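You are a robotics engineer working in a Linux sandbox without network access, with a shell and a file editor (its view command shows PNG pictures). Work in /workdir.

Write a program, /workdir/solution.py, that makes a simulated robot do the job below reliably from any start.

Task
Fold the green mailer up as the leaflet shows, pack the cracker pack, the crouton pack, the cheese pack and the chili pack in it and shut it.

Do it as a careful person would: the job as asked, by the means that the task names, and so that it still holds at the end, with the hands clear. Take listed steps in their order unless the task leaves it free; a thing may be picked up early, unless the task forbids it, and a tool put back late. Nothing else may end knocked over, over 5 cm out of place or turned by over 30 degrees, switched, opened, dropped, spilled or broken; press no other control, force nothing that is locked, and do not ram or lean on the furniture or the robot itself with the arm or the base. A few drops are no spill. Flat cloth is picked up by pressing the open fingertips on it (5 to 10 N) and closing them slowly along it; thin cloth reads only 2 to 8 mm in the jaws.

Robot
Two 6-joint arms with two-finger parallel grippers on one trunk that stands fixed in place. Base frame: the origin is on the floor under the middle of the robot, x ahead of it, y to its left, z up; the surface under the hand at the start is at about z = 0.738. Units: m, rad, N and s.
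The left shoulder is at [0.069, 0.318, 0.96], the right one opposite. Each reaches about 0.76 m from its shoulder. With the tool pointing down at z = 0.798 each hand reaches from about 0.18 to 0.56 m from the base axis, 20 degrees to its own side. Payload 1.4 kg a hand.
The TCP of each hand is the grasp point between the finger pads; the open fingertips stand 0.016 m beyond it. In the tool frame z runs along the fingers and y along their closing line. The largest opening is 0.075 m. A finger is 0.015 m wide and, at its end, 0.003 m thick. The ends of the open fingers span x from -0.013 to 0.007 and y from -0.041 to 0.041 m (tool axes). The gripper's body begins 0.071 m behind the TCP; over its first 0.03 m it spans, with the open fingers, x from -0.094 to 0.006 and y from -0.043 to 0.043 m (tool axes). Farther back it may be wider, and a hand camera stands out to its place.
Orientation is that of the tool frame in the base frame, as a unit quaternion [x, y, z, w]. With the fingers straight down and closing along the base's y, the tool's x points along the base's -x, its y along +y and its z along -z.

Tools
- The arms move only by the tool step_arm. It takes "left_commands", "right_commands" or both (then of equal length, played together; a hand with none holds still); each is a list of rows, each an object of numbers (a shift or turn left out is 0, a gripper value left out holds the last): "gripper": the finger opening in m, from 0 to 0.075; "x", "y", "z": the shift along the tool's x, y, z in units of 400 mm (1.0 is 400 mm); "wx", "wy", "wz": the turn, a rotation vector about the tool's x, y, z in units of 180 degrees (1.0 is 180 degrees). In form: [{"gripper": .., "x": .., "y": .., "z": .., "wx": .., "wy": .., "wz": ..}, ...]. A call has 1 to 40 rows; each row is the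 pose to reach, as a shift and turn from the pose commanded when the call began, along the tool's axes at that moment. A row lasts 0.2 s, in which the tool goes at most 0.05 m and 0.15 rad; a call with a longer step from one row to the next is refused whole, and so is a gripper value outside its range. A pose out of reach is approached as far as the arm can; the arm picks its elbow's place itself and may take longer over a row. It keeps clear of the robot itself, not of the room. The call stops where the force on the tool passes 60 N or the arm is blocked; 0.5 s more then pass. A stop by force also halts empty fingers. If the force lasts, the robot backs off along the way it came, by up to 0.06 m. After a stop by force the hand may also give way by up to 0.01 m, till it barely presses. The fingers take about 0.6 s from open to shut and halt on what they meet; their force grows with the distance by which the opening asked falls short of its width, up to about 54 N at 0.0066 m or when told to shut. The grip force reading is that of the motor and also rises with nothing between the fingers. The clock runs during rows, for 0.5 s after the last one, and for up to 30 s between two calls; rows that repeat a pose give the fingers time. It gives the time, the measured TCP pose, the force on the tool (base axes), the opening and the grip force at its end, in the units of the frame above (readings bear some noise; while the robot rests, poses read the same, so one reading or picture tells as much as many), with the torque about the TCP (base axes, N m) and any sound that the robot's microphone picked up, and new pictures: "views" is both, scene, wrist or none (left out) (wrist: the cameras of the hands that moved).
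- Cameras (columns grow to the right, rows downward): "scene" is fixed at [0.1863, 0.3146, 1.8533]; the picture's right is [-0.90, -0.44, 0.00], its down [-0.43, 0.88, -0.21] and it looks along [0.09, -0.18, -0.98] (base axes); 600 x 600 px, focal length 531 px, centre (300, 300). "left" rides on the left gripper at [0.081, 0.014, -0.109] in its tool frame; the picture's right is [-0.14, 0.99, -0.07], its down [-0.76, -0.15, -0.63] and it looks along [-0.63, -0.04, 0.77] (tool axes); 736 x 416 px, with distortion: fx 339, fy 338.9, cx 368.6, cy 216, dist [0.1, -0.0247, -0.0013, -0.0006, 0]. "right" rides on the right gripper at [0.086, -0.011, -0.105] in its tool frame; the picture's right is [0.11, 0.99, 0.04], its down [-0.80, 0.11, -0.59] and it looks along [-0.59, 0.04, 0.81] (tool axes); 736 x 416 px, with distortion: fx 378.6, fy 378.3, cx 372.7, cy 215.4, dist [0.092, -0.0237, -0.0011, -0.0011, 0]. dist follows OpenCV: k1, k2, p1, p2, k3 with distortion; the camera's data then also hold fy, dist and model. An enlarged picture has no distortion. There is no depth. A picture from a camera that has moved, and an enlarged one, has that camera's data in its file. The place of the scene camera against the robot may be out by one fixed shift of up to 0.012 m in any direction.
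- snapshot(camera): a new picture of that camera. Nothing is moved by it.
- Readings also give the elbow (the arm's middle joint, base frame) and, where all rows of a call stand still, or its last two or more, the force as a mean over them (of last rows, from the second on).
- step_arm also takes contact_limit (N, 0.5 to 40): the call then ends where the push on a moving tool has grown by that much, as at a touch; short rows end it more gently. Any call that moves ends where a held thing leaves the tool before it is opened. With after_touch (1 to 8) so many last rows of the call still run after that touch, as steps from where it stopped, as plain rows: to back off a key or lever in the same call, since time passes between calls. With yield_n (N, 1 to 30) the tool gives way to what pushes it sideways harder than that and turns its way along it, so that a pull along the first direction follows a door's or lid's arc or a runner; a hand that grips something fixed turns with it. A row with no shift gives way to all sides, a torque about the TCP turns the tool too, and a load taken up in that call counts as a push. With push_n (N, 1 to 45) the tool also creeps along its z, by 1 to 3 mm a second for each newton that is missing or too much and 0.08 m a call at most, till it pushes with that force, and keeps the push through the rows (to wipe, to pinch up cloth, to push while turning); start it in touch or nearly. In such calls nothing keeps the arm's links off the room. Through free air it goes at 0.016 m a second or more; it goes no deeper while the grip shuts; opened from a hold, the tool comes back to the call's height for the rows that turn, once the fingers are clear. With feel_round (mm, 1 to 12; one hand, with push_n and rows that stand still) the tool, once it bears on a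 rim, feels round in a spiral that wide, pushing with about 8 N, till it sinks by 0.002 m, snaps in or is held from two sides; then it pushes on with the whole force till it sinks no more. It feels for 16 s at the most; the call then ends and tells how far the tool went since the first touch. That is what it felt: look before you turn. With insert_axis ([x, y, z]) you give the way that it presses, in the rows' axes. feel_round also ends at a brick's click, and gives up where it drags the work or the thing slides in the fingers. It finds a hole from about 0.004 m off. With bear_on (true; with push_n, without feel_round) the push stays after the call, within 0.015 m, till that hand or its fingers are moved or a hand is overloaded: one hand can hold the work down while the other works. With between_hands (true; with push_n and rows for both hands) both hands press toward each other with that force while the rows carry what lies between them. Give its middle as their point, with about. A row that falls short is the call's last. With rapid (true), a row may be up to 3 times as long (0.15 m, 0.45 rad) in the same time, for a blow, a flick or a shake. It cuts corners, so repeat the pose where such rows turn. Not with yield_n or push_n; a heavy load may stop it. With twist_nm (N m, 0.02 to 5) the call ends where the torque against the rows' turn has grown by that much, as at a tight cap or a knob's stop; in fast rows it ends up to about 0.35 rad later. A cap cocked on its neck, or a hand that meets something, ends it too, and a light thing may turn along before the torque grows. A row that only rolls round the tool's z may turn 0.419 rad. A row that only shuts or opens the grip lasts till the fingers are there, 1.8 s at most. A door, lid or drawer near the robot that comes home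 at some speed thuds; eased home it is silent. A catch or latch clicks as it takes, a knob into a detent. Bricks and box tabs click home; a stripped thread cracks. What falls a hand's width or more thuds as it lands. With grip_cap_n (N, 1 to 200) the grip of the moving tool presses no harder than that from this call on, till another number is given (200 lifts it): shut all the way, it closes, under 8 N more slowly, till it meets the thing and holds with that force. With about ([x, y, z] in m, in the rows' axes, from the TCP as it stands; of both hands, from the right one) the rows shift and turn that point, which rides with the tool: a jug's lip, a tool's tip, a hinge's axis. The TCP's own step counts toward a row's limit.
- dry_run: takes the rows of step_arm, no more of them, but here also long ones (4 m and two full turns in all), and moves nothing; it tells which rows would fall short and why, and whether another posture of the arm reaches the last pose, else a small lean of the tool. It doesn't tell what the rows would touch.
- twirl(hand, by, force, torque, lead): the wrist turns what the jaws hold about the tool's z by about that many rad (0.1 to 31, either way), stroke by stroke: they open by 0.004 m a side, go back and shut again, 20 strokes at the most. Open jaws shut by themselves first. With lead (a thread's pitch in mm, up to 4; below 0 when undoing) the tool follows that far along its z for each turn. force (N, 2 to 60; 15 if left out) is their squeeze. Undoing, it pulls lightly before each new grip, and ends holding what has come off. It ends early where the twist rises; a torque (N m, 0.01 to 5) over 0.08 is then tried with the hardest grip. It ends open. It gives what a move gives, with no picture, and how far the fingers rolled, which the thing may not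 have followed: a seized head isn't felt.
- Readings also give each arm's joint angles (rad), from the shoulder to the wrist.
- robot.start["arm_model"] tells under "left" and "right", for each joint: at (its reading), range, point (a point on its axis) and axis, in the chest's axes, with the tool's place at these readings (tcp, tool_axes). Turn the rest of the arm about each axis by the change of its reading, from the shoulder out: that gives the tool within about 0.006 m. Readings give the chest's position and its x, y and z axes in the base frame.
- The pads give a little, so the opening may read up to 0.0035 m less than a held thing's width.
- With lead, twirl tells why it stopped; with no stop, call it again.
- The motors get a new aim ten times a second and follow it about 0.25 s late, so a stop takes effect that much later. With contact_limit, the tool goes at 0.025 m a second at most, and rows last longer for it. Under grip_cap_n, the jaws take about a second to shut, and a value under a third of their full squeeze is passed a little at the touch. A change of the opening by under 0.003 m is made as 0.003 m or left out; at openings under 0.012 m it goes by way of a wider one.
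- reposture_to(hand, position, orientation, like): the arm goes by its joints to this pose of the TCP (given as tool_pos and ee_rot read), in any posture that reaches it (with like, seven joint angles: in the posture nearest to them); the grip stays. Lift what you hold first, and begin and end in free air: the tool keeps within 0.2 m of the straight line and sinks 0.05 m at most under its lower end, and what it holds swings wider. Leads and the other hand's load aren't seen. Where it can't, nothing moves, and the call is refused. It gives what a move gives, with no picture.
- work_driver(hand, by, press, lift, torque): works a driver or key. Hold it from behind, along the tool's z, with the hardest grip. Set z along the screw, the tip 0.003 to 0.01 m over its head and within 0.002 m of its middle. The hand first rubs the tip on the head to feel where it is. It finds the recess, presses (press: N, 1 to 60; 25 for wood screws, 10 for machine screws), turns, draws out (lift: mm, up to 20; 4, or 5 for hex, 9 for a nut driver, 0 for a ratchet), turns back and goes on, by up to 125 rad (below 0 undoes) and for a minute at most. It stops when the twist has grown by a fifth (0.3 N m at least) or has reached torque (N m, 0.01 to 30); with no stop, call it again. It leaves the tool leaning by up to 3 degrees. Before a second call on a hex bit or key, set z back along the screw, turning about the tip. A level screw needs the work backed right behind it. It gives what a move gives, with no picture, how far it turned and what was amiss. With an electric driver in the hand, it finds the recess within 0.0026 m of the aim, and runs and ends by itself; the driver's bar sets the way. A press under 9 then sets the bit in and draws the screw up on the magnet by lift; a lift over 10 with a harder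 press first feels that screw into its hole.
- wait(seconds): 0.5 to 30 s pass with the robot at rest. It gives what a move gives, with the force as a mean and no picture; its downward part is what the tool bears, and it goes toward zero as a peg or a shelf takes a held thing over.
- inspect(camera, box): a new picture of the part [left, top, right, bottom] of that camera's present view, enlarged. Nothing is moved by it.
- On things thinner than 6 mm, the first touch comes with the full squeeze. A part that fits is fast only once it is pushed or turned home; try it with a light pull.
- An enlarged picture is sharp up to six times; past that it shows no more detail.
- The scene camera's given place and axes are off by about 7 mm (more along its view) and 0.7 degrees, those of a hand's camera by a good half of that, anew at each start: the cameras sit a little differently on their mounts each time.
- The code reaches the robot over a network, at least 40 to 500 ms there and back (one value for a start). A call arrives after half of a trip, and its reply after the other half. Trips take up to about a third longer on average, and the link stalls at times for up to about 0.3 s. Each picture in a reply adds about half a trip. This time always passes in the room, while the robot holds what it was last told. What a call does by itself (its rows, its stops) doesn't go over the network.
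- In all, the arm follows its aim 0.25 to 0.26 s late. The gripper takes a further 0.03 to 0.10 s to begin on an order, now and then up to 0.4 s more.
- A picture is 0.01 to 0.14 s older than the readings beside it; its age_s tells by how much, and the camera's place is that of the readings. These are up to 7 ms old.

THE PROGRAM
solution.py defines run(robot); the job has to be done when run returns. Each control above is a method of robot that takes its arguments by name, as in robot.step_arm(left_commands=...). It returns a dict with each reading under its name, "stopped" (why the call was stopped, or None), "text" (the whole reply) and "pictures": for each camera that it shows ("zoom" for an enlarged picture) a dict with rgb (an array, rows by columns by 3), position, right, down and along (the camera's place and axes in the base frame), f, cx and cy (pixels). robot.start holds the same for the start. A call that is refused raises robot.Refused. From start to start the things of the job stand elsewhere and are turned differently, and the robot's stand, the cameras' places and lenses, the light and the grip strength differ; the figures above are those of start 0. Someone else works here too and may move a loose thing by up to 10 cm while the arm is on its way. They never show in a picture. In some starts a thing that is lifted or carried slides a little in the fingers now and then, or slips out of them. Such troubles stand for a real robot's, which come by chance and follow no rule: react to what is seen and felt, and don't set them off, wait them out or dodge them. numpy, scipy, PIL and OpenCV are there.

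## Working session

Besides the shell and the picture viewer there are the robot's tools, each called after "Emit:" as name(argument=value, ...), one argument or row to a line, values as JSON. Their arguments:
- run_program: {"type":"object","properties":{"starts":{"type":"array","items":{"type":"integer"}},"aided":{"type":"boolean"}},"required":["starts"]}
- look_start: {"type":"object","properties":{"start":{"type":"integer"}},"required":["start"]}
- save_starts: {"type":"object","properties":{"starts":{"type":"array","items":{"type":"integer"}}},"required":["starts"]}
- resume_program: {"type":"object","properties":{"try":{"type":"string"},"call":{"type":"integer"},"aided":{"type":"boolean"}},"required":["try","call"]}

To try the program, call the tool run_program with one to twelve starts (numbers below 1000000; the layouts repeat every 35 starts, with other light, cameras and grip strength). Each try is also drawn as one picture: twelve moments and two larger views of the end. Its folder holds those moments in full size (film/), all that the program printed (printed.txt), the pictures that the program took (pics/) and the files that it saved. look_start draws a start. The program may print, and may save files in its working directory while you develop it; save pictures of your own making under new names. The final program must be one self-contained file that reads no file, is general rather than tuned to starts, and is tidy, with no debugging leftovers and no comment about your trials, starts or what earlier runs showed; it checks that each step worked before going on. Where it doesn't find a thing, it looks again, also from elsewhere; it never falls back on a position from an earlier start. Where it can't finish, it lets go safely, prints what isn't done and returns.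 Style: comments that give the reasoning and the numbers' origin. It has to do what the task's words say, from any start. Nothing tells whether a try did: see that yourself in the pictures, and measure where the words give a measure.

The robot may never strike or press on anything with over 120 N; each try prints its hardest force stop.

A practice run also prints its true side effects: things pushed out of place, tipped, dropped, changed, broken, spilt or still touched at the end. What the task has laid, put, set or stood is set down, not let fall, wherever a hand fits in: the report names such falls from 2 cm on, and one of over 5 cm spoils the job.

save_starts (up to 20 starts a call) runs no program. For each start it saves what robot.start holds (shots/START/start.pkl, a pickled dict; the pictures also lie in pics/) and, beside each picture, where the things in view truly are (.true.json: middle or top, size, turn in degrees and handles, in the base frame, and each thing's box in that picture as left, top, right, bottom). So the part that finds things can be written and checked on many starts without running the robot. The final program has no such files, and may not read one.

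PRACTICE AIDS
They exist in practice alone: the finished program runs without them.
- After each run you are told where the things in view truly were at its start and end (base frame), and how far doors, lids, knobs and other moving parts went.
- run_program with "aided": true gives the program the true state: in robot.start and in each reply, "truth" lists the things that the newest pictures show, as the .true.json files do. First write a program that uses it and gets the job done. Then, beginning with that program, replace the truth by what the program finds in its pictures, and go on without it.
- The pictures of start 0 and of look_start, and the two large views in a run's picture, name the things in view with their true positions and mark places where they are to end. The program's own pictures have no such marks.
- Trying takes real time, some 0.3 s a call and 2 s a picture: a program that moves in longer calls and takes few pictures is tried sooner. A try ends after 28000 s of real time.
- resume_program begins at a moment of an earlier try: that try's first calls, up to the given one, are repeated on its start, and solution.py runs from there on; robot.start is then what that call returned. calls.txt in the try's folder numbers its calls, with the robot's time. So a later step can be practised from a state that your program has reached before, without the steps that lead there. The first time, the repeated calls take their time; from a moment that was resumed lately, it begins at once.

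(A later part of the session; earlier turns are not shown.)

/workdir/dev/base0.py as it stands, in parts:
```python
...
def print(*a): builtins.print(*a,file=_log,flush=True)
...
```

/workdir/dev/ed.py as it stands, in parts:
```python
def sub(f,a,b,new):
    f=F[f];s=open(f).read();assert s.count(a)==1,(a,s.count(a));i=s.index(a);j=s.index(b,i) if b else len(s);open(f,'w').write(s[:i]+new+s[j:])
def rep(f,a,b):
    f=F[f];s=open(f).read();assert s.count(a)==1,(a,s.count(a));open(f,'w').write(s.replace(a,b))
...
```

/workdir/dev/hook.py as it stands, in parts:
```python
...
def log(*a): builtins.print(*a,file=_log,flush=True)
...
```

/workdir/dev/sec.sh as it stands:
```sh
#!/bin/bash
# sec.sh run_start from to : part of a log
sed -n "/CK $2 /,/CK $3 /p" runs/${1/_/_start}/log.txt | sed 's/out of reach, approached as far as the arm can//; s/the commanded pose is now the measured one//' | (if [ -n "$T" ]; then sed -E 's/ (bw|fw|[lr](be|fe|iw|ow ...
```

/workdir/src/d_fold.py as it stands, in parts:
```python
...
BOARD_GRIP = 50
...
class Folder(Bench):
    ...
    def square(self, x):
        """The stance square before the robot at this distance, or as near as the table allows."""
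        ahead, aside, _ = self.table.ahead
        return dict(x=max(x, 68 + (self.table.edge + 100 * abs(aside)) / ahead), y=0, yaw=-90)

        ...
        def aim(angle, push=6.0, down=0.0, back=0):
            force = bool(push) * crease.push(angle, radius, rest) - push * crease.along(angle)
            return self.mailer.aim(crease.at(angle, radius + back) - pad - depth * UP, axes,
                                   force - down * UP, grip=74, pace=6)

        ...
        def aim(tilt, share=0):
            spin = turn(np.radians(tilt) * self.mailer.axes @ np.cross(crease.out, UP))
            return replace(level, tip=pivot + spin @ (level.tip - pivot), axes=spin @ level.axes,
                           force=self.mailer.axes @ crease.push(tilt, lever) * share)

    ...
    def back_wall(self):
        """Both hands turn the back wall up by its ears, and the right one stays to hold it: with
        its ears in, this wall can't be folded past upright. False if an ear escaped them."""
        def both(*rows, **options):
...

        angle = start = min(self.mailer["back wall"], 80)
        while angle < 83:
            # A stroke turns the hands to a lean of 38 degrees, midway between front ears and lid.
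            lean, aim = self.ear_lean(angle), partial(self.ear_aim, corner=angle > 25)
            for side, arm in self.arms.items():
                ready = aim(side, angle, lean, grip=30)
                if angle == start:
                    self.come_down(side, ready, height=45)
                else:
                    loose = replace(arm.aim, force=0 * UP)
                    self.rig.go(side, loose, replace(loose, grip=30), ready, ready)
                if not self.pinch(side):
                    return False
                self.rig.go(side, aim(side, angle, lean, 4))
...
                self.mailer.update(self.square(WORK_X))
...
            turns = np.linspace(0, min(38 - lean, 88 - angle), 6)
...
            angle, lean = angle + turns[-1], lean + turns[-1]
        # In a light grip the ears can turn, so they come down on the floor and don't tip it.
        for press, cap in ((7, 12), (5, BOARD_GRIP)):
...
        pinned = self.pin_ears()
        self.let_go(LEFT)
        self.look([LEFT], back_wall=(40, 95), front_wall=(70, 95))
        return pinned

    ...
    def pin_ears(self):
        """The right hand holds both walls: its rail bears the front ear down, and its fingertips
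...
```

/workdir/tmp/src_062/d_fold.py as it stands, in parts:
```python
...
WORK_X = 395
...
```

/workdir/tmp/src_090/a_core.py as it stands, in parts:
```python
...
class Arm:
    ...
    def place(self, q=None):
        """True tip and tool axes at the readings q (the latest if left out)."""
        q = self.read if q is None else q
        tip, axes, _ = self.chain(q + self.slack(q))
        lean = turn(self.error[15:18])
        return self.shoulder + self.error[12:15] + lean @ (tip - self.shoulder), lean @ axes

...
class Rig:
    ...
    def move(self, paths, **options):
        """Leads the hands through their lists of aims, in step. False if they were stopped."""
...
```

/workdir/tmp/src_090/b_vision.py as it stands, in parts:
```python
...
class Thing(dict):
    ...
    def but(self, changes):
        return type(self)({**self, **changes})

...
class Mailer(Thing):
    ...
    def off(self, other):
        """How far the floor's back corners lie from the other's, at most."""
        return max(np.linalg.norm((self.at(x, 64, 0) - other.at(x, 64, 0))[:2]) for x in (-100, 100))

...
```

View /workdir/runs/090_start70/film.png

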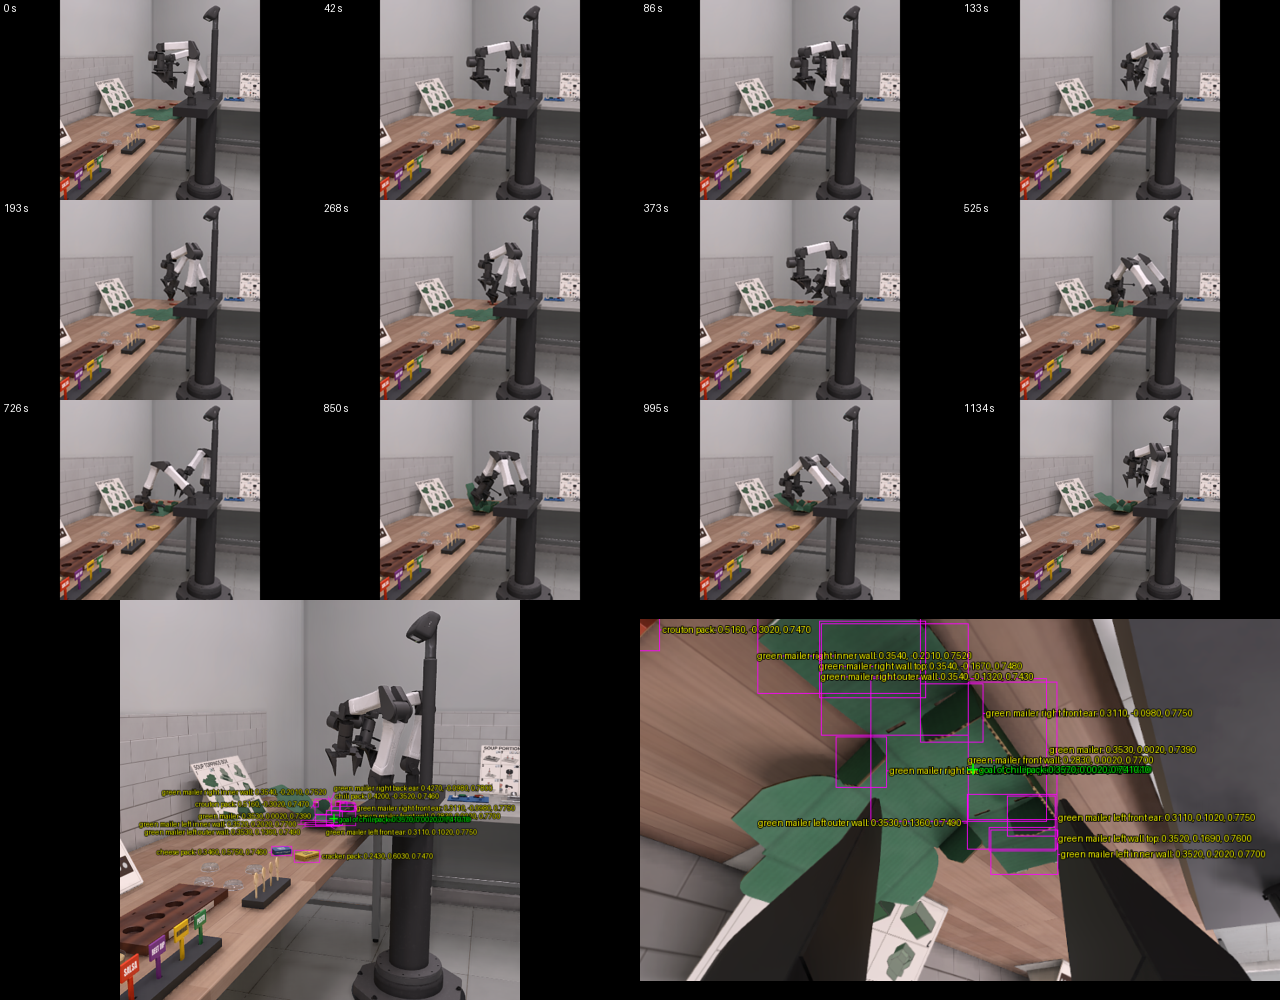

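```bash
cd /workdir && python3 - <<'E'
exec(open('dev/ed.py').read())
rep('d','''        angle = start = min(self.mailer["back wall"], 80)
''','''        def both(*rows, **options):
            self.rig.move({side: [aim(side, *row) for row in rows] for side in self.arms}, **options)

        angle = start = min(self.mailer["back wall"], 80)
''')
sub('d','''            turns = np.linspace(0, min(38 - lean, 88 - angle), 6)''','''        pinned = self.pin_ears()''','''            # Once the lid is off the table, they lift the mailer to its place. Pressed, it would jam.
            if angle > 30 and self.mailer.off(self.mailer.but(self.square(WORK_X))) > 5:
                both(*[(angle, lean, -3)] * 2)
                self.mailer.update(self.square(WORK_X))
                both(*[(angle, lean, -3)] * 4)
            turns = np.linspace(0, min(38 - lean, 88 - angle), 6)
            both(*[(angle + a, lean + a, 4) for a in turns])
            angle, lean = angle + turns[-1], lean + turns[-1]
        # In a light grip the ears can turn, so they come down on the floor and don't tip it.
        for press, cap in ((7, 12), (5, BOARD_GRIP)):
            both(*[(91, lean + 93 - angle, press)] * 4, grip_cap_n=cap)
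''')
E
cat dev/ed.py; sed -n '/def back_wall/,/return pinned/p' src/d_fold.py; T=1 W=150 bash dev/sec.sh 090_71 packed END | grep -vE "LIMIT|pinch|both|leave_wing" | sed -n 1,62p; grep -n "92\b.* N\|force" runs/090_start71/log.txt | head
```

```text
def sub(f,a,b,new):
    f=F[f];s=open(f).read();assert s.count(a)==1,(a,s.count(a));i=s.index(a);j=s.index(b,i) if b else len(s);open(f,'w').write(s[:i]+new+s[j:])
def rep(f,a,b):
    f=F[f];s=open(f).read();assert s.count(a)==1,(a,s.count(a));open(f,'w').write(s.replace(a,b))
import glob
F={x[4]:x for x in glob.glob('src/*.py')};F['h']='dev/hook.py'
    def back_wall(self):
        """Both hands turn the back wall up by its ears, and the right one stays to hold it: with
        its ears in, this wall can't be folded past upright. False if an ear escaped them."""
        def both(*rows, **options):
            self.rig.move({side: [aim(side, *row) for row in rows] for side in self.arms}, **options)

        angle = start = min(self.mailer["back wall"], 80)
        while angle < 83:
            # A stroke turns the hands to a lean of 38 degrees, midway between front ears and lid.
            lean, aim = self.ear_lean(angle), partial(self.ear_aim, corner=angle > 25)
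            for side, arm in self.arms.items():
                ready = aim(side, angle, lean, grip=30)
                if angle == start:
                    self.come_down(side, ready, height=45)
                else:
                    loose = replace(arm.aim, force=0 * UP)
                    self.rig.go(side, loose, replace(loose, grip=30), ready, ready)
                if not self.pinch(side):
                    return False
                self.rig.go(side, aim(side, angle, lean, 4))
            # Once the lid is off the table, they lift the mailer to its place. Pressed, it would jam.
            if angle > 30 and self.mailer.off(self.mailer.but(self.square(WORK_X))) > 5:
                both(*[(angle, lean, -3)] * 2)
                self.mailer.update(self.square(WORK_X))
                both(*[(angle, lean, -3)] * 4)
            turns = np.linspace(0, min(38 - lean, 88 - angle), 6)
            both(*[(angle + a, lean + a, 4) for a in turns])
            angle, lean = angle + turns[-1], lean + turns[-1]
        # In a light grip the ears can turn, so they come down on the floor and don't tip it.
        for press, cap in ((7, 12), (5, BOARD_GRIP)):
            both(*[(91, lean + 93 - angle, press)] * 4, grip_cap_n=cap)
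        pinned = self.pin_ears()
        self.let_go(LEFT)
        self.look([LEFT], back_wall=(40, 95), front_wall=(70, 95))
        return pinned
CK packed #695 t=1230 est(402.0 -6.6 -89.1) d(1.0 -11.4 1.0 -2.9) tilt0 l=?/6 llw=6/0 rlw=4/0 
   P 695  che[ 47 -22  12] -5 t0 chi[-26 -16  12] -4 t0 cra[52 31 12] -2 t0 cro[-27  34  12] -1 t0
 #699 grip:6 r tip[128 56 145] off[0 0 0] w36 F[-0.3 0.4 -0.9] d(11 1 -3) rlw=4
 #705 grip:6 l tip[-128 58 146] off[0 2 2] w36 F[0.4 0.2 -0.8] d(12 -0 -2) llw=6 l=5 rlw=1
 #713 side_views:6 l tip[-199 -80 151] off[1 0 1] w75 F[-0.2 -0.2 0.8] d(19 8 -4) l=48 rlw=92 tf=-10
LOOK 0.5s #716 t=1279 est(465.1 -5.6 -90.2) d(2.9 -13.4 1.0 -3.8) tilt0 l=48/49 tf=-10/0 llw=?/89 rlw=92/89 
 #721 grip:6 l tip[-44 -50 170] off[1 -1 0] w48 F[0.1 0.5 -0.2] d(13 3 -4) llw=88 l=48 rlw=92 tf=-10
 #725 lower_lid:10 l tip[-42 -77 124] off[3 3 3] w2 F[-1.2 -2.9 -1.7] d(12 6 -4) llw=88 l=67 rlw=88 tf=-4
LOOK 0.3s #727 t=1305 est(471.0 1.9 -90.4) d(0.0 -19.9 1.0 -3.6) tilt0 l=67/70 tf=-4/0 llw=88/89 rlw=88/89 
 #733 lower_lid:12 r tip[60 -27 103] off[0 -1 0] w0 F[0.4 -0.9 -3.1] d(20 0 -4) llw=88 l=68 rlw=88 tf=-6
 #734 lower_lid:14 l tip[-131 -129 183] off[4 1 2] w50 F[1.4 4.5 -2.2] d(20 0 -4) l=69 rlw=88
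 #735 bend_flap:7 r tip[64 -35 65] off[4 -1 -1] w0 F[-0.4 -1.3 -20.2] d(23 -2 -4) l=88 rlw=89
LOOK 0.2s #737 t=1327 est(467.6 -6.1 -92.1) d(1.4 -14.9 1.0 -1.9) tilt0 l=88/92 llw=?/89 rlw=89/89 
 #742 bend_flap:10 l tip[37 -101 82] off[2 1 2] w0 F[1.8 1.3 -2.5] d(15 2 -2) l=88 rlw=89
 #743 bend_flap:11 l tip[39 -106 65] off[4 -1 -3] w0 F[-0.3 0.4 0.2] d(15 2 -2) l=88 rlw=89 tf=16
 #744 bend_flap:12 l tip[-44 -142 149] off[1 1 -1] w0 F[-0.3 -0.2 0.6] d(15 2 -2) l=88 rlw=89 tf=15
 #746 bend_flap:14 r tip[61 -16 120] off[1 -1 -3] w0 F[0.5 -0.5 0.5] d(18 -2 -2) l=65 rlw=88 tf=15
 #749 side_views:6 l tip[-200 -82 151] off[0 -2 1] w75 F[-0.2 -0.2 0.9] d(18 -2 -2) llw=88 rlw=88
LOOK 1.8s #751 t=1360 est(462.7 -7.6 -90.6) d(2.3 -16.4 1.0 -3.4) tilt0 l=?/70 tf=?/10 llw=88/89 rlw=88/89 
 #752 tuck_in:2 r tip[143 0 122] off[-1 0 2] w0 F[0.3 0.2 0.4] d(16 2 -3) llw=88 l=65 rlw=88 tf=15
 #756 tuck_in:3 r tip[100 -2 63] off[1 -2 -3] w0 F[0.3 -0.9 -24. ] d(16 2 -3) l=65 rlw=88 tf=15
 #760 shoehorn:7 l tip[38 -132 101] off[0 0 -1] w0 F[-0.3 -0.1 0.4] d(16 2 -3) l=65 rlw=88 tf=15
 #761 shoehorn:10 l tip[23 -84 77] off[-15 -6 -5] w0 F[4.4 6.1 -2.8] d(17 18 -11) l=65 rlw=88 tf=54
 #762 shoehorn:12 l tip[29 -46 79] off[-9 4 1] w0 F[2.7 3.9 -1.3] d(17 18 -11) l=51 rlw=89 tf=97
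 #763 shoehorn:17 l tip[35 -43 54] off[-3 12 6] w0 F[0.6 -1.4 -1.1] d(17 18 -11) l=58 rlw=88 tf=108
 #770 tuck_in:12 r tip[62 9 110] off[2 38 14] w0 F[-1. -5.9 -9. ] d(19 17 -11) l=56 rlw=88 tf=110
 #771 tuck_in:18 l tip[35 -49 53] off[-2 -4 -1] w0 F[1.2 1.5 -1.2] d(21 10 -13) l=56 rlw=88 tf=113
 #772 tuck_in:21 l tip[-36 -79 140] off[-2 0 -4] w0 F[-1.6 -2. 2.4] d(1 8 -34) l=41 rlw=87 tf=64
 #775 side_views:6 l tip[-201 -83 150] off[-1 -3 0] w75 F[-0.2 -0.2 1.3] d(-1 24 -40) llw=87 rlw=87 tf=63
LOOK 2.1s #777 t=1415 est(482.5 8.5 -128.2) d(4.5 -15.5 1.0 -2.8) tilt0 l=?/43 tf=63/61 llw=87/89 rlw=87/89 
 #778 tuck_in:2 r tip[144 0 118] off[0 0 -2] w0 F[0.2 0. 0.3] d(9 13 -3) l=40 rlw=87 tf=63
 #782 tuck_in:3 r tip[106 -2 57] off[7 -2 -9] w0 F[2.8 -0.9 -22.1] d(9 12 -3) l=40 rlw=88 tf=63
 #788 shoehorn:7 l tip[39 -100 125] off[1 0 1] w0 F[-0.1 0.1 0.2] d(9 12 -3) l=41 rlw=88 tf=63
 #789 shoehorn:10 l tip[37 -49 96] off[-1 29 14] w0 F[-0.4 -0.2 0.8] d(9 12 -3) l=30 rlw=83 tf=98
 #790 shoehorn:12 l tip[38 -34 92] off[0 16 14] w0 F[-0.4 0.7 1.2] d(9 12 -3) l=28 rlw=82 tf=110
 #791 shoehorn:17 l tip[38 -50 49] off[0 5 1] w0 F[-0.3 -1. -0.4] d(9 12 -3) l=30 rlw=83 tf=68
 #798 tuck_in:12 r tip[112 -42 39] off[52 -13 -58] w0 F[-0.5 -0. 3.4] d(-25 12 6) l=38 rlw=85 tf=48
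 #799 tuck_in:21 l tip[-30 -95 131] off[2 -5 -7] w0 F[-0.8 -1.5 2.3] d(-23 3 4) llw=80 l=28 rlw=80 tf=54
 #800 tuck_in:24 r tip[123 -46 2] off[63 -12 -65] w0 F[0.3 0.4 4.8] d(-23 3 4) llw=80 l=28 rlw=80 tf=54
 #803 side_views:6 l tip[-233 -33 119] off[-33 47 -31] w75 F[9.3 -21.2 23.8] d(-35 30 -9) llw=80 l=27 rlw=79 tf=55
LOOK 1.9s #805 t=1477 est(543.3 42.5 -136.6) d(-15.3 -25.5 1.0 -0.4) tilt0 l=27/35 tf=55/34 llw=80/89 rlw=79/89 
 #806 tuck_in:2 r tip[144 0 121] off[0 0 1] w0 F[-0.3 -0.1 -0.3] d(29 8 -0) llw=80 rlw=79
 #811 tuck_in:3 r tip[106 2 55] off[7 2 -11] w0 F[3.1 -0.7 -21.9] d(8 7 -0) llw=82 l=30 rlw=82
   > 812 left hand : row 3 (row 3: joint 4, 6 at its end (1 is at the shoulder); short by 0.0
 #818 shoehorn:7 l tip[-78 -12 185] off[-116 72 13] w0 F[19.4 -21.6 10.7] d(6 20 -6) TILT18 llw=88 rlw=83
   > 819 stopped in row 19 (right hand): the force on the tool passed its limit at 92 N (the readings are from after the stop); the command
 #821 shoehorn:10 l tip[-35 -12 168] off[0 -1 -4] w0 F[0. -0.1 0.6] d(53 40 -4) llw=88 l=50 rlw=88 tf=68
 #822 shoehorn:12 l tip[31 -33 90] off[-7 17 12] w0 F[0.8 0.7 0.9] d(68 61 -9) llw=88 l=68 rlw=88 tf=70
 #823 shoehorn:17 l tip[39 -65 38] off[1 -10 -10] w0 F[-0.2 0.9 1.7] d(67 69 -11) l=63 rlw=88 tf=68
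 #830 tuck_in:12 r tip[81 -31 72] off[21 -2 -25] w0 F[-0.5 -0.8 -4.2] d(82 70 -7) llw=89 l=80 rlw=89 tf=68
 #831 tuck_in:21 l tip[-27 -106 130] off[5 -16 -8] w0 F[-1. 0.8 5.3] d(82 70 -7) llw=89 l=80 rlw=89 tf=68
 #832 tuck_in:24 r tip[60 -30 70] off[0 4 3] w0 F[0. -0.7 -8.9] d(64 72 -9) llw=89 l=81 rlw=89 tf=68
 #835 side_views:6 l tip[-183 -105 86] off[17 -25 -64] w74 F[12.7 -15.9 22.4] d(61 72 -9) llw=88 rlw=88 tf=68
LOOK 1.9s #837 t=1544 est(552.0 -29.4 -143.2) d(-4.0 -22.6 1.0 -2.8) tilt0 l=?/74 tf=68/-2 llw=88/89 rlw=88/89 
 #838 tuck_in:2 r tip[144 -2 120] off[0 -2 0] w0 F[1.8 0.6 2.7] d(17 16 -3) l=63 rlw=88 tf=68
 #842 tuck_in:3 r tip[105 1 55] off[6 1 -11] w0 F[2.5 -0.8 -23.3] d(13 16 -3) l=63 rlw=91 tf=68
 #848 shoehorn:7 l tip[18 -100 94] off[-20 33 -8] w0 F[2.4 -6.6 5.8] d(13 16 -3) l=63 rlw=91 tf=68
 #849 shoehorn:10 l tip[37 -64 84] off[-1 14 2] w0 F[-0. 1.3 2. ] d(14 18 -5) l=67 rlw=92 tf=100
 #850 shoehorn:12 l tip[40 -53 82] off[2 -3 4] w0 F[-0.1 4.1 1.4] d(14 18 -5) l=68 rlw=92 tf=106
 #851 shoehorn:12 l tip[40 -49 82] off[2 1 4] w0 F[-0.2 3.6 2.1] d(14 18 -5) l=68 rlw=92 tf=111
 #852 shoehorn:17 l tip[45 -55 61] off[7 0 13] w0 F[-1. 2.1 -2.5] d(14 18 -5) l=73 rlw=93 tf=110
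 #857 tuck_in:12 r tip[70 -27 82] off[10 1 -14] w0 F[0.1 -1.1 -4.9] d(14 19 -5) l=82 rlw=89 tf=107
443:   > 819 stopped in row 19 (right hand): the force on the tool passed its limit at 92 N (the readings are from after the stop); the command
```

```bash
cd /workdir && cat > tmp/t24.py <<'E'
import glob,re,sys
for f in sorted(sum((glob.glob('runs/%s_*/log.txt'%r) for r in sys.argv[1:]),[])):
    L=open(f).read().split('\n')
    def first(k,n=0):
        x=[l for l in L if re.search(k,l)];return x[n] if len(x)>n else ''
    def g(l,k):
        m=re.search(r' %s=(-?\d+)'%k,l);return m[1] if m else '?'
    def d(l):
        m=re.search(r' d\(([-\d ]+)\)',l);return [int(v) for v in m[1].split()] if m else [0,0,0]
    def t(l,k='tip'):
        m=re.search(k+r'(\[[^\]]*\])',l);return m[1] if m else '?'
    b=first('bend_flap:11');s7=first('shoehorn:7');s10=first('shoehorn:10');s17=first('shoehorn:17');ti=first('tuck_in:1[0-4] ')
    if not s7: continue
    print(f[5:-8],'bend tf',g(b,'tf'),'| l',g(s7,'l'),'tf',g(s7,'tf'),'raise',sum('raise_lid' in l for l in L[:L.index(s7)])//2,'| slide',[a-c for a,c in zip(d(s17),d(s7))],t(s10,'off'),'|',t(s17),g(s17,'l'),g(s17,'tf'),'|',t(ti,'off'),g(ti,'l'),g(ti,'tf'),'n',sum('shoehorn:7' in l for l in L))
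E
python3 tmp/t24.py 086 087 088 090
```

```text
086_start35 bend tf 16 | l 63 tf 21 raise 1 | slide [0, 1, 0] [2 -2 8] | [43 -54 55] 58 110 | [0 11 5] 68 113 n 1
086_start37 bend tf 16 | l 66 tf 18 raise 1 | slide [0, 0, 0] [0 -11 -1] | [43 -52 52] 56 110 | [1 15 6] 67 113 n 1
086_start39 bend tf 16 | l 65 tf 16 raise 1 | slide [0, 0, 0] [0 -12 0] | [41 -52 52] 59 109 | [0 8 6] 68 114 n 1
086_start40 bend tf 14 | l 71 tf 13 raise 1 | slide [0, 1, 0] [0 -23 -4] | [41 -50 51] 47 104 | [3 20 5] 66 114 n 1
086_start45 bend tf 16 | l 64 tf 21 raise 1 | slide [0, 1, 0] [-1 -8 -1] | [40 -52 52] 60 111 | [-1 17 6] 66 114 n 1
087_start36 bend tf 15 | l 63 tf 19 raise 1 | slide [0, 1, -1] [-2 -11 -1] | [41 -53 50] 60 110 | [0 12 9] 68 114 n 1
087_start38 bend tf 16 | l 62 tf 17 raise 1 | slide [0, 0, 0] [0 -6 3] | [42 -53 55] 60 110 | [0 9 8] 68 114 n 1
087_start41 bend tf 16 | l 65 tf 20 raise 1 | slide [0, 0, 0] [0 -7 -2] | [42 -51 52] 60 111 | [1 12 7] 67 113 n 1
087_start43 bend tf 15 | l 63 tf 16 raise 0 | slide [2, 15, -6] [-7 -2 4] | [37 -44 56] 60 106 | [-5 25 18] 60 107 n 2
087_start44 bend tf 17 | l 65 tf 19 raise 1 | slide [0, 0, 0] [-3 -8 -2] | [41 -53 52] 50 109 | [0 6 5] 71 112 n 1
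087_start47 bend tf 16 | l 63 tf 20 raise 1 | slide [0, 0, 0] [0 -11 3] | [43 -52 54] 59 110 | [-1 14 7] 67 113 n 1
087_start48 bend tf 16 | l 68 tf 16 raise 1 | slide [0, 1, 0] [2 -18 -3] | [39 -50 49] 49 107 | [-2 15 3] 69 113 n 1
087_start49 bend tf 16 | l 70 tf 15 raise 0 | slide [-1, 9, -4] [-8 -12 -7] | [37 -46 53] 60 110 | [0 10 5] 70 116 n 1
087_start51 bend tf 17 | l 69 tf 17 raise 0 | slide [0, 0, 0] [1 -8 5] | [42 -52 53] 61 112 | [1 11 6] 68 114 n 1
087_start52 bend tf 16 | l 66 tf 16 raise 0 | slide [0, 1, 0] [-2 -4 1] | [40 -51 51] 60 110 | [-1 10 6] 69 114 n 1
087_start53 bend tf 16 | l 63 tf 21 raise 1 | slide [0, 2, -1] [0 4 7] | [40 -52 53] 60 111 | [-1 12 7] 68 114 n 1
087_start54 bend tf 16 | l 69 tf 17 raise 0 | slide [0, 2, -1] [-2 -2 1] | [38 -49 53] 60 110 | [1 8 8] 69 114 n 1
088_start42 bend tf 16 | l 62 tf 21 raise 1 | slide [-1, 4, -2] [1 3 6] | [39 -51 52] 60 110 | [0 14 6] 67 115 n 1
088_start46 bend tf 15 | l 68 tf 15 raise 1 | slide [0, 1, 0] [0 -24 -5] | [41 -54 52] 58 110 | [-1 21 4] 66 114 n 1
088_start50 bend tf 14 | l 66 tf 17 raise 1 | slide [0, 0, 0] [-3 -17 -5] | [43 -52 53] 55 110 | [1 18 4] 67 113 n 1
088_start73 bend tf 17 | l 64 tf 21 raise 1 | slide [0, 0, 0] [-2 0 2] | [43 -52 52] 57 111 | [0 14 5] 66 114 n 1
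088_start80 bend tf 17 | l 64 tf 17 raise 1 | slide [0, 0, 0] [1 -6 5] | [42 -53 54] 58 110 | [0 8 5] 68 114 n 1
088_start82 bend tf 16 | l 64 tf 21 raise 1 | slide [-1, 4, -2] [-1 1 3] | [40 -51 51] 60 111 | [1 8 8] 69 114 n 1
088_start83 bend tf 16 | l 65 tf 16 raise 0 | slide [0, 3, -1] [-2 -3 1] | [38 -50 51] 60 110 | [1 10 4] 69 114 n 1
090_start71 bend tf 16 | l 65 tf 15 raise 0 | slide [1, 16, -8] [-15 -6 -5] | [35 -43 54] 58 108 | [2 38 14] 56 110 n 7
090_start72 bend tf 16 | l 64 tf 22 raise 1 | slide [0, 0, 0] [0 0 5] | [41 -53 52] 58 110 | [1 11 6] 68 114 n 1
090_start74 bend tf 16 | l 65 tf 19 raise 1 | slide [0, 1, 0] [-2 -7 -2] | [38 -51 51] 60 110 | [-1 14 8] 66 114 n 1
090_start75 bend tf 16 | l 69 tf 16 raise 0 | slide [0, 7, -3] [-7 -12 -6] | [39 -47 54] 58 109 | [0 29 7] 61 113 n 1
090_start76 bend tf 16 | l 67 tf 16 raise 0 | slide [2, 13, -6] [-11 -6 -4] | [36 -44 53] 58 108 | [1 10 -3] 73 115 n 1
090_start77 bend tf 17 | l 65 tf 20 raise 1 | slide [0, 1, 0] [1 -4 1] | [41 -52 52] 55 110 | [1 3 5] 71 113 n 1
090_start84 bend tf 17 | l 68 tf 16 raise 0 | slide [0, 5, -2] [-2 0 3] | [38 -48 53] 60 111 | [-1 10 4] 71 113 n 1
090_start87 bend tf 15 | l 70 tf 15 raise 0 | slide [2, 21, -10] [-13 -8 -10] | [37 -37 56] 52 99 | [-7 10 34] 62 95 n 2
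090_start88 bend tf 16 | l 67 tf 16 raise 0 | slide [1, 18, -9] [-13 -4 -6] | [36 -40 53] 57 106 | [-4 26 23] 57 106 n 2
```

```bash
cd /workdir && for r in 090_87 090_88; do echo == $r; T=1 K='llw|rlw' W=130 bash dev/sec.sh $r packed END | sed -n '/bend_flap:14/,$p' | grep -vE "LIMIT|side_views|tuck_in:2 " | head -26; done;  echo == 74; T=1 K='llw|rlw' W=130 bash dev/sec.sh 090_74 packed END | sed -n '/bend_flap:7/,$p' | grep -vE "LIMIT|side_views|tuck_in:2 " | head -26
```

```text
== 090_87
 #910 bend_flap:14 r tip[59 -18 120] off[-1 -2 -2] w0 F[0.5 0.2 0.3] d(-6 -3 2) l=70 tf=15
LOOK 1.9s #915 t=1799 est(462.6 -9.3 -92.3) d(2.4 8.3 -0.3 1.3) tilt0 l=?/75 tf=?/13 
 #922 tuck_in:3 r tip[106 1 58] off[7 1 -8] w0 F[-1.1 0.7 -25. ] d(-8 2 1) l=70 tf=15
 #926 shoehorn:7 l tip[38 -136 84] off[0 0 -1] w0 F[-0.4 -0.2 0.6] d(-8 2 1) l=70 tf=15
 #927 shoehorn:10 l tip[25 -86 72] off[-13 -8 -10] w0 F[1.8 5.2 -0.1] d(-7 19 -7) l=70 tf=42
 #928 shoehorn:12 l tip[27 -56 72] off[-11 -6 -6] w0 F[1.4 4.1 0.2] d(-6 22 -9) l=60 tf=77
 #929 shoehorn:12 l tip[31 -36 82] off[-7 14 4] w0 F[1. 2.9 0.4] d(-6 23 -9) l=49 tf=94
 #930 shoehorn:17 l tip[37 -37 56] off[-1 18 8] w0 F[-1.1 -4.2 1.3] d(-6 23 -9) l=52 tf=99
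 #937 tuck_in:12 r tip[53 -18 131] off[-7 10 34] w0 F[-4.4 0.2 -17. ] d(-5 22 -9) l=62 tf=95
 #938 tuck_in:18 l tip[35 -40 55] off[-1 2 0] w0 F[-0.2 -0.6 0.6] d(-5 22 -9) l=62 tf=96
 #939 tuck_in:21 l tip[-32 -81 140] off[1 -5 -5] w0 F[-1.5 -1. 2.5] d(-21 14 -26) l=57 tf=45
LOOK 1.9s #944 t=1862 est(475.2 1.9 -118.7) d(0.8 8.1 -0.3 0.7) tilt0 l=?/67 tf=45/42 
 #950 tuck_in:3 r tip[106 -4 57] off[7 -4 -9] w0 F[-1.6 1.1 -25. ] d(-7 -3 1) l=64 tf=45
 #956 raise_lid:9 l tip[37 -144 71] off[-1 2 1] w0 F[1.4 2.2 -3.5] d(-7 -3 1) l=63 tf=45
 #957 raise_lid:10 l tip[36 -87 102] off[-2 9 4] w0 F[0.2 0.2 -0.7] d(-7 -3 1) l=54 tf=55
LOOK 0.8s #960 t=1896 est(473.6 -0.3 -118.8) d(2.4 10.3 -0.3 0.8) tilt0 l=54/58 tf=55/49 
 #966 shoehorn:7 l tip[38 -118 101] off[0 1 2] w0 F[0.3 0.1 -0.6] d(-10 -3 1) l=54 tf=55
 #967 shoehorn:10 l tip[38 -57 92] off[0 21 10] w0 F[0.4 2.8 -2.1] d(-10 -3 1) l=44 tf=99
 #968 shoehorn:12 l tip[38 -41 87] off[0 9 9] w0 F[0.3 3.1 -1.4] d(-10 -3 1) l=43 tf=114
 #969 shoehorn:17 l tip[40 -51 51] off[2 4 3] w0 F[-0.4 -0.7 -1.1] d(-10 -3 1) l=62 tf=111
 #974 tuck_in:12 r tip[57 -13 101] off[-3 15 4] w0 F[-0.8 -2.4 -7.9] d(-11 -2 1) l=66 tf=114
 #975 tuck_in:21 l tip[-33 -93 132] off[-1 -3 -6] w0 F[-0.1 -0.2 0.7] d(1 -11 -7) l=80 tf=98
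 #976 tuck_in:24 r tip[67 -35 61] off[7 -1 -5] w0 F[-2.6 0.1 -10.3] d(-4 -14 -8) l=91 tf=88
LOOK 1.8s #981 t=1946 est(460.7 4.1 -127.4) d(2.3 5.9 -0.3 0.4) tilt0 l=?/95 tf=?/84 
 #985 shut:14 r tip[12 -39 58] off[12 -5 -9] w0 F[-2.4 0.6 -15.3] d(-9 -1 0) l=91 tf=88
LOOK 1.7s #990 t=1972 est(462.9 8.6 -126.9) d(1.1 3.4 -0.3 -0.1) tilt0 l=?/95 tf=?/82 
== 090_88
 #755 bend_flap:14 r tip[60 -14 120] off[0 1 -2] w0 F[-0.6 0.2 -0.8] d(14 -4 -0) l=67 tf=16
LOOK 1.8s #760 t=1369 est(458.9 -6.8 -91.3) d(3.1 -8.2 -0.9 -0.7) tilt0 l=?/72 tf=?/12 
 #765 tuck_in:3 r tip[103 -1 62] off[4 -1 -4] w0 F[-0.5 0.1 -24.8] d(8 3 -1) l=67 tf=16
 #769 shoehorn:7 l tip[39 -133 94] off[1 1 -1] w0 F[0.3 0.1 -0.5] d(8 3 -1) l=67 tf=16
 #770 shoehorn:10 l tip[25 -82 76] off[-13 -4 -6] w0 F[3. 5.4 -1.9] d(8 18 -8) l=66 tf=53
 #771 shoehorn:12 l tip[29 -44 76] off[-9 6 -2] w0 F[2. 3. -0.3] d(9 21 -10) l=52 tf=94
 #772 shoehorn:17 l tip[36 -40 53] off[-2 15 5] w0 F[0.1 -2.1 -0.4] d(9 21 -10) l=57 tf=106
 #779 tuck_in:12 r tip[56 -3 120] off[-4 26 23] w0 F[-1.9 -2.8 -12. ] d(12 19 -11) l=57 tf=106
 #780 tuck_in:18 l tip[36 -42 53] off[-2 0 0] w0 F[1.2 0.8 -1. ] d(12 19 -11) l=58 tf=106
 #781 tuck_in:21 l tip[-32 -79 137] off[0 -2 -6] w0 F[-0.6 -0.2 1.2] d(1 17 -32) l=54 tf=50
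LOOK 2.0s #786 t=1425 est(466.1 -5.1 -124.0) d(1.9 -5.9 -0.9 -1.0) tilt0 l=?/57 tf=50/47 
 #790 tuck_in:3 r tip[104 -3 57] off[5 -3 -9] w0 F[1.8 0.2 -22.4] d(4 5 -1) l=55 tf=50
 #794 shoehorn:7 l tip[37 -119 102] off[-1 0 1] w0 F[0.2 0. -0.3] d(4 5 -1) l=55 tf=50
 #795 shoehorn:10 l tip[36 -57 92] off[-2 21 10] w0 F[0.2 1.8 -0.3] d(4 5 -2) l=43 tf=101
 #796 shoehorn:12 l tip[36 -42 86] off[-2 8 8] w0 F[0.9 3.6 -1.4] d(4 5 -2) l=42 tf=116
 #797 shoehorn:17 l tip[36 -51 50] off[-2 4 2] w0 F[0.4 0. -1.6] d(3 8 -3) l=61 tf=111
 #804 tuck_in:12 r tip[60 -21 103] off[0 7 6] w0 F[-2.5 -1.8 -9.2] d(4 9 -4) l=69 tf=114
 #805 tuck_in:21 l tip[-32 -96 130] off[0 -6 -8] w0 F[-0.4 -0.7 1.3] d(20 0 -5) l=82 tf=96
 #806 tuck_in:24 r tip[67 -35 63] off[7 -1 -3] w0 F[-0.8 -0.1 -8.1] d(10 1 -5) l=91 tf=88
LOOK 1.7s #811 t=1484 est(460.1 -5.3 -129.1) d(0.9 -8.7 -0.9 0.1) tilt0 l=?/95 tf=?/88 
 #815 shut:14 r tip[8 -35 60] off[8 -1 -7] w0 F[-1.9 -0.2 -16.2] d(1 6 0) l=91 tf=88
LOOK 1.6s #820 t=1508 est(466.5 -1.5 -130.3) d(-1.5 -7.5 -0.9 1.3) tilt0 l=?/95 tf=?/82 
CK shut #822 t=1516 est(466.5 -1.5 -130.3) d(-1.5 -7.5 -0.9 1.3) tilt0 l=91/95 tf=88/82 
real 2034 cpu 62 MB 327
== 74
 #713 bend_flap:7 r tip[62 -34 64] off[2 0 -3] w0 F[-1.3 0.8 -20.7] d(-8 -3 2) l=88
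LOOK 0.2s #715 t=1365 est(461.0 -0.8 -91.1) d(-1.0 13.8 -0.1 3.1) tilt0 l=88/92 
 #721 bend_flap:10 l tip[36 -101 84] off[1 1 3] w0 F[0.2 0.1 -0.9] d(-14 -1 3) l=88
 #722 bend_flap:11 l tip[36 -105 66] off[1 0 -2] w0 F[-0.8 -0.3 0.6] d(-14 -1 3) l=88 tf=16
 #723 bend_flap:12 l tip[-45 -140 151] off[0 2 1] w0 F[-0.7 -0.9 1.3] d(-14 -1 3) l=88 tf=15
 #725 bend_flap:14 r tip[61 -15 122] off[1 0 -1] w0 F[-0.5 0.3 -0.3] d(-14 -2 2) l=84 tf=16
LOOK 1.9s #730 t=1401 est(460.2 0.5 -90.5) d(-1.2 12.5 -0.1 1.5) tilt0 l=?/87 tf=?/14 
 #735 tuck_in:3 r tip[101 -1 60] off[2 -1 -6] w0 F[-0.7 1.1 -24.6] d(-12 -1 2) l=82 tf=16
 #740 raise_lid:9 l tip[38 -157 37] off[0 0 1] w0 F[1.1 1. -1.4] d(-12 -1 2) l=81 tf=16
 #741 raise_lid:10 l tip[39 -101 99] off[1 5 0] w0 F[-1.3 -1.4 2.4] d(-12 -1 2) l=65 tf=19
LOOK 0.9s #744 t=1430 est(461.6 -2.9 -90.4) d(-2.6 15.9 -0.1 1.4) tilt0 l=65/69 tf=19/14 
 #748 shoehorn:7 l tip[38 -132 100] off[0 0 -1] w0 F[-0.2 -0. 0.3] d(-16 -3 1) l=65 tf=19
 #749 shoehorn:10 l tip[36 -85 80] off[-2 -7 -2] w0 F[0.8 5.8 -1.9] d(-16 -3 1) l=61 tf=68
 #750 shoehorn:12 l tip[36 -47 79] off[-2 3 1] w0 F[0.3 3. 0.1] d(-16 -3 1) l=48 tf=108
 #751 shoehorn:17 l tip[38 -51 51] off[0 4 3] w0 F[0.5 0.2 -2.1] d(-16 -2 1) l=60 tf=110
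 #756 tuck_in:12 r tip[59 -15 105] off[-1 14 8] w0 F[-0.7 -1.9 -9. ] d(-16 -2 1) l=66 tf=114
 #757 tuck_in:21 l tip[-36 -91 130] off[-4 -1 -8] w0 F[-0.4 -0.8 1.1] d(-14 -7 -2) l=76 tf=99
 #758 tuck_in:24 r tip[66 -35 63] off[6 -1 -4] w0 F[-1.6 0.7 -8.3] d(-12 -10 -3) l=91 tf=89
LOOK 1.8s #763 t=1476 est(452.6 -3.0 -94.0) d(-0.6 12.0 -0.1 1.0) tilt0 l=?/95 tf=?/88 
 #767 shut:14 r tip[6 -38 60] off[6 -4 -6] w0 F[-1.8 0.9 -14.9] d(-12 -1 1) l=91 tf=89
LOOK 1.8s #772 t=1499 est(453.6 -3.3 -94.4) d(-1.6 12.3 -0.1 1.4) tilt0 l=?/97 tf=?/82 
CK shut #774 t=1505 est(453.6 -3.3 -94.4) d(-1.6 12.3 -0.1 1.4) tilt0 l=?/97 tf=?/82 
real 1989 cpu 60 MB 320
```

```bash
cd /workdir && T=1 K='llw|rlw|l|tf' W=130 bash dev/sec.sh 090_86 tray END | awk '/#5[3-9][0-9]|#6[0-2][0-9]|TROUBLE/' | sed -n 1,75p; grep ^table runs/090_start86/log.txt
```

```text
 #530 set_down:6 r tip[39 29 23] off[0 -1 -1] w44 F[0.4 -0.4 1. ] d(-14 -2 3)
 #531 set_down:6 r tip[40 29 19] off[1 -2 -1] w44 F[0.2 -0. 0.5] d(-14 -2 3)
 #532 set_down:6 r tip[39 30 16] off[0 -1 0] w44 F[0. 0.2 -0.1] d(-14 -2 3)
 #533 set_down:6 r tip[39 30 15] off[0 0 3] w44 F[-0.5 1. -1.8] d(-14 -1 3)
 #534 set_down:6 r tip[38 32 14] off[-1 1 7] w44 F[-1. 1.8 -3.4] d(-15 0 3)
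 #535 set_down:9 r tip[37 36 17] off[-2 5 6] w56 F[-0.7 0.8 -2.3] d(-16 2 3)
 #536 set_down:11 r tip[40 29 38] off[1 -1 -5] w56 F[0.8 -1.4 2.8] d(-16 2 3)
 #537 stow:19 r tip[190 2 87] off[0 2 -1] w56 F[0.4 -0.9 1.3] d(-16 2 3)
LOOK 0.3s #543 t=1001 est(401.1 -4.2 -88.6) d(-2.1 12.2 0.1 1.6) tilt0 
 #544 approach:11 l tip[-524 28 82] off[0 -2 3] w75 F[0.1 0.2 0.3] d(-12 -2 2)
 #546 pick:25 l tip[-480 55 33] off[-2 -1 3] w75 F[0.3 0.1 -0.1] d(-12 -2 2)
 #549 pick:27 l tip[-478 57 7] off[0 1 1] w75 F[-0.1 0.1 -1.1] d(-12 -2 2)
 #550 clasp:8 l tip[-478 57 6] off[0 1 -1] w65 F[-0.1 -0.1 -0.3] d(-12 -2 2)
 #551 clasp:8 l tip[-477 56 5] off[1 1 -1] w59 F[-0.1 -0.3 0.8] d(-12 -2 2)
 #552 clasp:8 l tip[-477 56 5] off[1 1 -1] w65 F[-0.2 -0.3 0.9] d(-12 -2 2)
 #553 clasp:8 l tip[-477 57 5] off[1 1 -1] w59 F[-0.2 -0.3 0.9] d(-12 -2 2)
 #554 clasp:8 l tip[-477 57 5] off[1 1 -1] w64 F[-0.2 -0.3 0.9] d(-12 -2 2)
 #555 clasp:8 l tip[-477 57 5] off[1 1 -1] w57 F[-0.2 -0.3 0.9] d(-12 -2 2)
 #556 clasp:8 l tip[-477 57 5] off[1 1 -1] w63 F[-0.2 -0.3 0.9] d(-12 -2 2)
 #557 clasp:8 l tip[-477 57 5] off[1 1 -1] w57 F[-0.2 -0.3 0.9] d(-12 -2 2)
 #558 clasp:8 l tip[-477 57 5] off[1 1 -1] w62 F[-0.2 -0.3 0.9] d(-12 -2 2)
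 #559 clasp:8 l tip[-477 57 5] off[1 1 -1] w56 F[-0.2 -0.3 0.9] d(-12 -2 2)
 #560 clasp:8 l tip[-477 57 5] off[1 1 -1] w61 F[-0.2 -0.3 0.9] d(-12 -2 2)
 #561 clasp:8 l tip[-477 56 5] off[1 1 -1] w54 F[-0.2 -0.3 0.9] d(-12 -2 2)
 #562 clasp:8 l tip[-477 56 5] off[1 1 -1] w60 F[-0.2 -0.3 0.9] d(-12 -2 2)
 #563 clasp:8 l tip[-477 56 5] off[1 1 -1] w54 F[-0.2 -0.3 0.9] d(-12 -2 2)
 #564 clasp:8 l tip[-477 56 5] off[1 1 -1] w59 F[-0.2 -0.3 0.9] d(-12 -2 2)
 #565 clasp:8 l tip[-477 56 5] off[1 1 -1] w54 F[-0.2 -0.3 0.9] d(-12 -2 2)
 #566 clasp:8 l tip[-477 56 5] off[1 1 -1] w58 F[-0.2 -0.3 0.9] d(-12 -2 2)
 #567 clasp:8 l tip[-477 56 5] off[1 0 -1] w53 F[-0.2 -0.2 0.5] d(-12 -2 2)
 #568 clasp:8 l tip[-477 56 5] off[1 1 -1] w57 F[-0.2 -0.1 0.1] d(-12 -2 2)
 #569 clasp:8 l tip[-477 57 5] off[1 1 -1] w51 F[-0.1 -0.2 0.4] d(-12 -2 2)
 #570 clasp:8 l tip[-477 57 5] off[1 1 -1] w56 F[-0.2 -0.3 0.4] d(-12 -2 2)
 #571 clasp:8 l tip[-477 56 5] off[1 1 -1] w50 F[-0.1 -0.3 0.7] d(-12 -2 2)
 #572 clasp:8 l tip[-477 56 5] off[1 1 -1] w55 F[-0.1 -0.3 0.7] d(-12 -2 2)
 #573 clasp:8 l tip[-477 57 5] off[1 1 -1] w49 F[-0.2 -0.3 0.8] d(-12 -2 2)
 #574 pick:37 l tip[-478 55 48] off[1 0 -3] w75 F[-0.1 -0.1 0.6] d(-12 -2 2)
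 #575 approach:11 l tip[-518 29 76] off[3 -1 -2] w75 F[-0.2 -0.3 2. ] d(-12 -2 2)
 #577 pick:25 l tip[-478 56 34] off[0 1 4] w75 F[-0.1 0.1 -0.9] d(-12 -2 2)
 #581 pick:27 l tip[-481 56 8] off[-2 0 2] w75 F[0.2 0.4 -1.9] d(-12 -2 2)
 #582 pick:32 l tip[-481 55 8] off[-3 0 0] w75 F[0.3 0.2 -1.1] d(-12 -2 2)
 #583 clasp:8 l tip[-482 55 7] off[-3 0 -1] w65 F[0.5 -0.1 0.4] d(-12 -2 2)
 #584 clasp:8 l tip[-481 54 7] off[-2 -2 -2] w59 F[0.4 0.1 0.4] d(-12 -2 2)
 #585 clasp:8 l tip[-481 54 7] off[-2 -2 -1] w65 F[0.3 0.2 -0.1] d(-12 -2 2)
 #586 clasp:8 l tip[-480 53 7] off[-2 -2 -1] w59 F[0.2 0.3 -0.4] d(-12 -2 2)
 #587 clasp:8 l tip[-480 53 7] off[-2 -2 -1] w64 F[0.2 0.3 -0.4] d(-12 -2 2)
 #588 clasp:8 l tip[-480 53 7] off[-2 -2 -1] w57 F[0.2 0.3 -0.4] d(-12 -2 2)
 #589 clasp:8 l tip[-480 53 7] off[-2 -2 -1] w63 F[0.2 0.3 -0.4] d(-12 -2 2)
 #590 clasp:8 l tip[-480 53 7] off[-2 -2 -1] w57 F[0.2 0.3 -0.4] d(-12 -2 2)
 #591 clasp:8 l tip[-480 53 7] off[-2 -2 -1] w62 F[0.2 0.3 -0.4] d(-12 -2 2)
 #592 clasp:8 l tip[-480 53 7] off[-2 -2 -1] w56 F[0.2 0.3 -0.4] d(-12 -2 2)
 #593 clasp:8 l tip[-480 53 7] off[-2 -2 -1] w61 F[0.2 0.3 -0.4] d(-12 -2 2)
 #594 clasp:8 l tip[-480 53 7] off[-2 -2 -1] w55 F[0.2 0.3 -0.4] d(-12 -2 2)
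 #595 clasp:8 l tip[-480 53 7] off[-2 -2 -1] w60 F[0.2 0.3 -0.4] d(-12 -2 2)
 #596 clasp:8 l tip[-480 53 7] off[-2 -2 -1] w54 F[0.2 0.3 -0.4] d(-12 -2 2)
 #597 clasp:8 l tip[-480 53 7] off[-2 -2 -1] w59 F[0.2 0.3 -0.4] d(-12 -2 2)
 #598 clasp:8 l tip[-480 53 7] off[-2 -2 -1] w52 F[0.2 0.3 -0.4] d(-12 -2 2)
 #599 clasp:8 l tip[-480 53 7] off[-2 -2 -1] w58 F[0.2 0.3 -0.4] d(-12 -2 2)
 #600 clasp:8 l tip[-480 53 7] off[-2 -2 -1] w52 F[0.2 0.3 -0.4] d(-12 -2 2)
 #601 clasp:8 l tip[-480 53 7] off[-2 -2 -1] w57 F[0.2 0.3 -0.4] d(-12 -2 2)
 #602 clasp:8 l tip[-480 53 7] off[-2 -2 -1] w51 F[0.2 0.3 -0.4] d(-12 -2 2)
 #603 clasp:8 l tip[-480 53 7] off[-2 -2 -1] w56 F[0.2 0.3 -0.4] d(-12 -2 2)
 #604 clasp:8 l tip[-480 53 7] off[-2 -2 -1] w49 F[0.2 0.3 -0.4] d(-12 -2 2)
 #605 clasp:8 l tip[-480 53 7] off[-2 -2 -1] w55 F[0.2 0.3 -0.4] d(-12 -2 2)
 #606 clasp:8 l tip[-480 53 7] off[-2 -2 -1] w49 F[0.2 0.3 -0.4] d(-12 -2 2)
 #607 pick:37 l tip[-480 52 48] off[-2 -3 -3] w75 F[0.3 0.2 0.8] d(-12 -2 2)
 #608 approach:11 l tip[-520 27 77] off[1 -2 -2] w75 F[0. 0.2 0.4] d(-12 -2 2)
 #610 pick:25 l tip[-480 56 33] off[-2 0 3] w75 F[0.3 -0.1 0.2] d(-12 -2 2)
 #612 pick:27 l tip[-480 55 5] off[-1 -1 -1] w75 F[0. 0.3 -1.2] d(-12 -2 2)
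 #613 clasp:8 l tip[-479 56 5] off[0 1 -2] w66 F[-0.1 0.1 -0.6] d(-12 -2 2)
 #614 clasp:8 l tip[-479 57 5] off[0 1 -2] w60 F[-0. -0.2 0.1] d(-12 -2 2)
 #615 clasp:8 l tip[-479 56 5] off[0 0 -1] w65 F[-0.1 0.1 -0.4] d(-12 -2 2)
 #616 clasp:8 l tip[-479 56 5] off[0 1 -2] w59 F[0. -0. -0.3] d(-12 -2 2)
 #617 clasp:8 l tip[-478 54 5] off[1 -2 -1] w64 F[-0.2 0.4 -1.1] d(-12 -2 2)
 #618 clasp:8 l tip[-479 55 5] off[0 0 -1] w58 F[-0.1 0.3 -1.3] d(-12 -2 2)
table yaw -4 edge 170 leaflet 660 goal 340 0 -90 packs [array([404., 620.,  42.,  75.,  47.]), array([445., 478.,  32.,  55.,  40.]), array([ 368., -172.,    8.,   60.,   43.]), array([ 360., -313.,  130.,   75.,   48.])]
```

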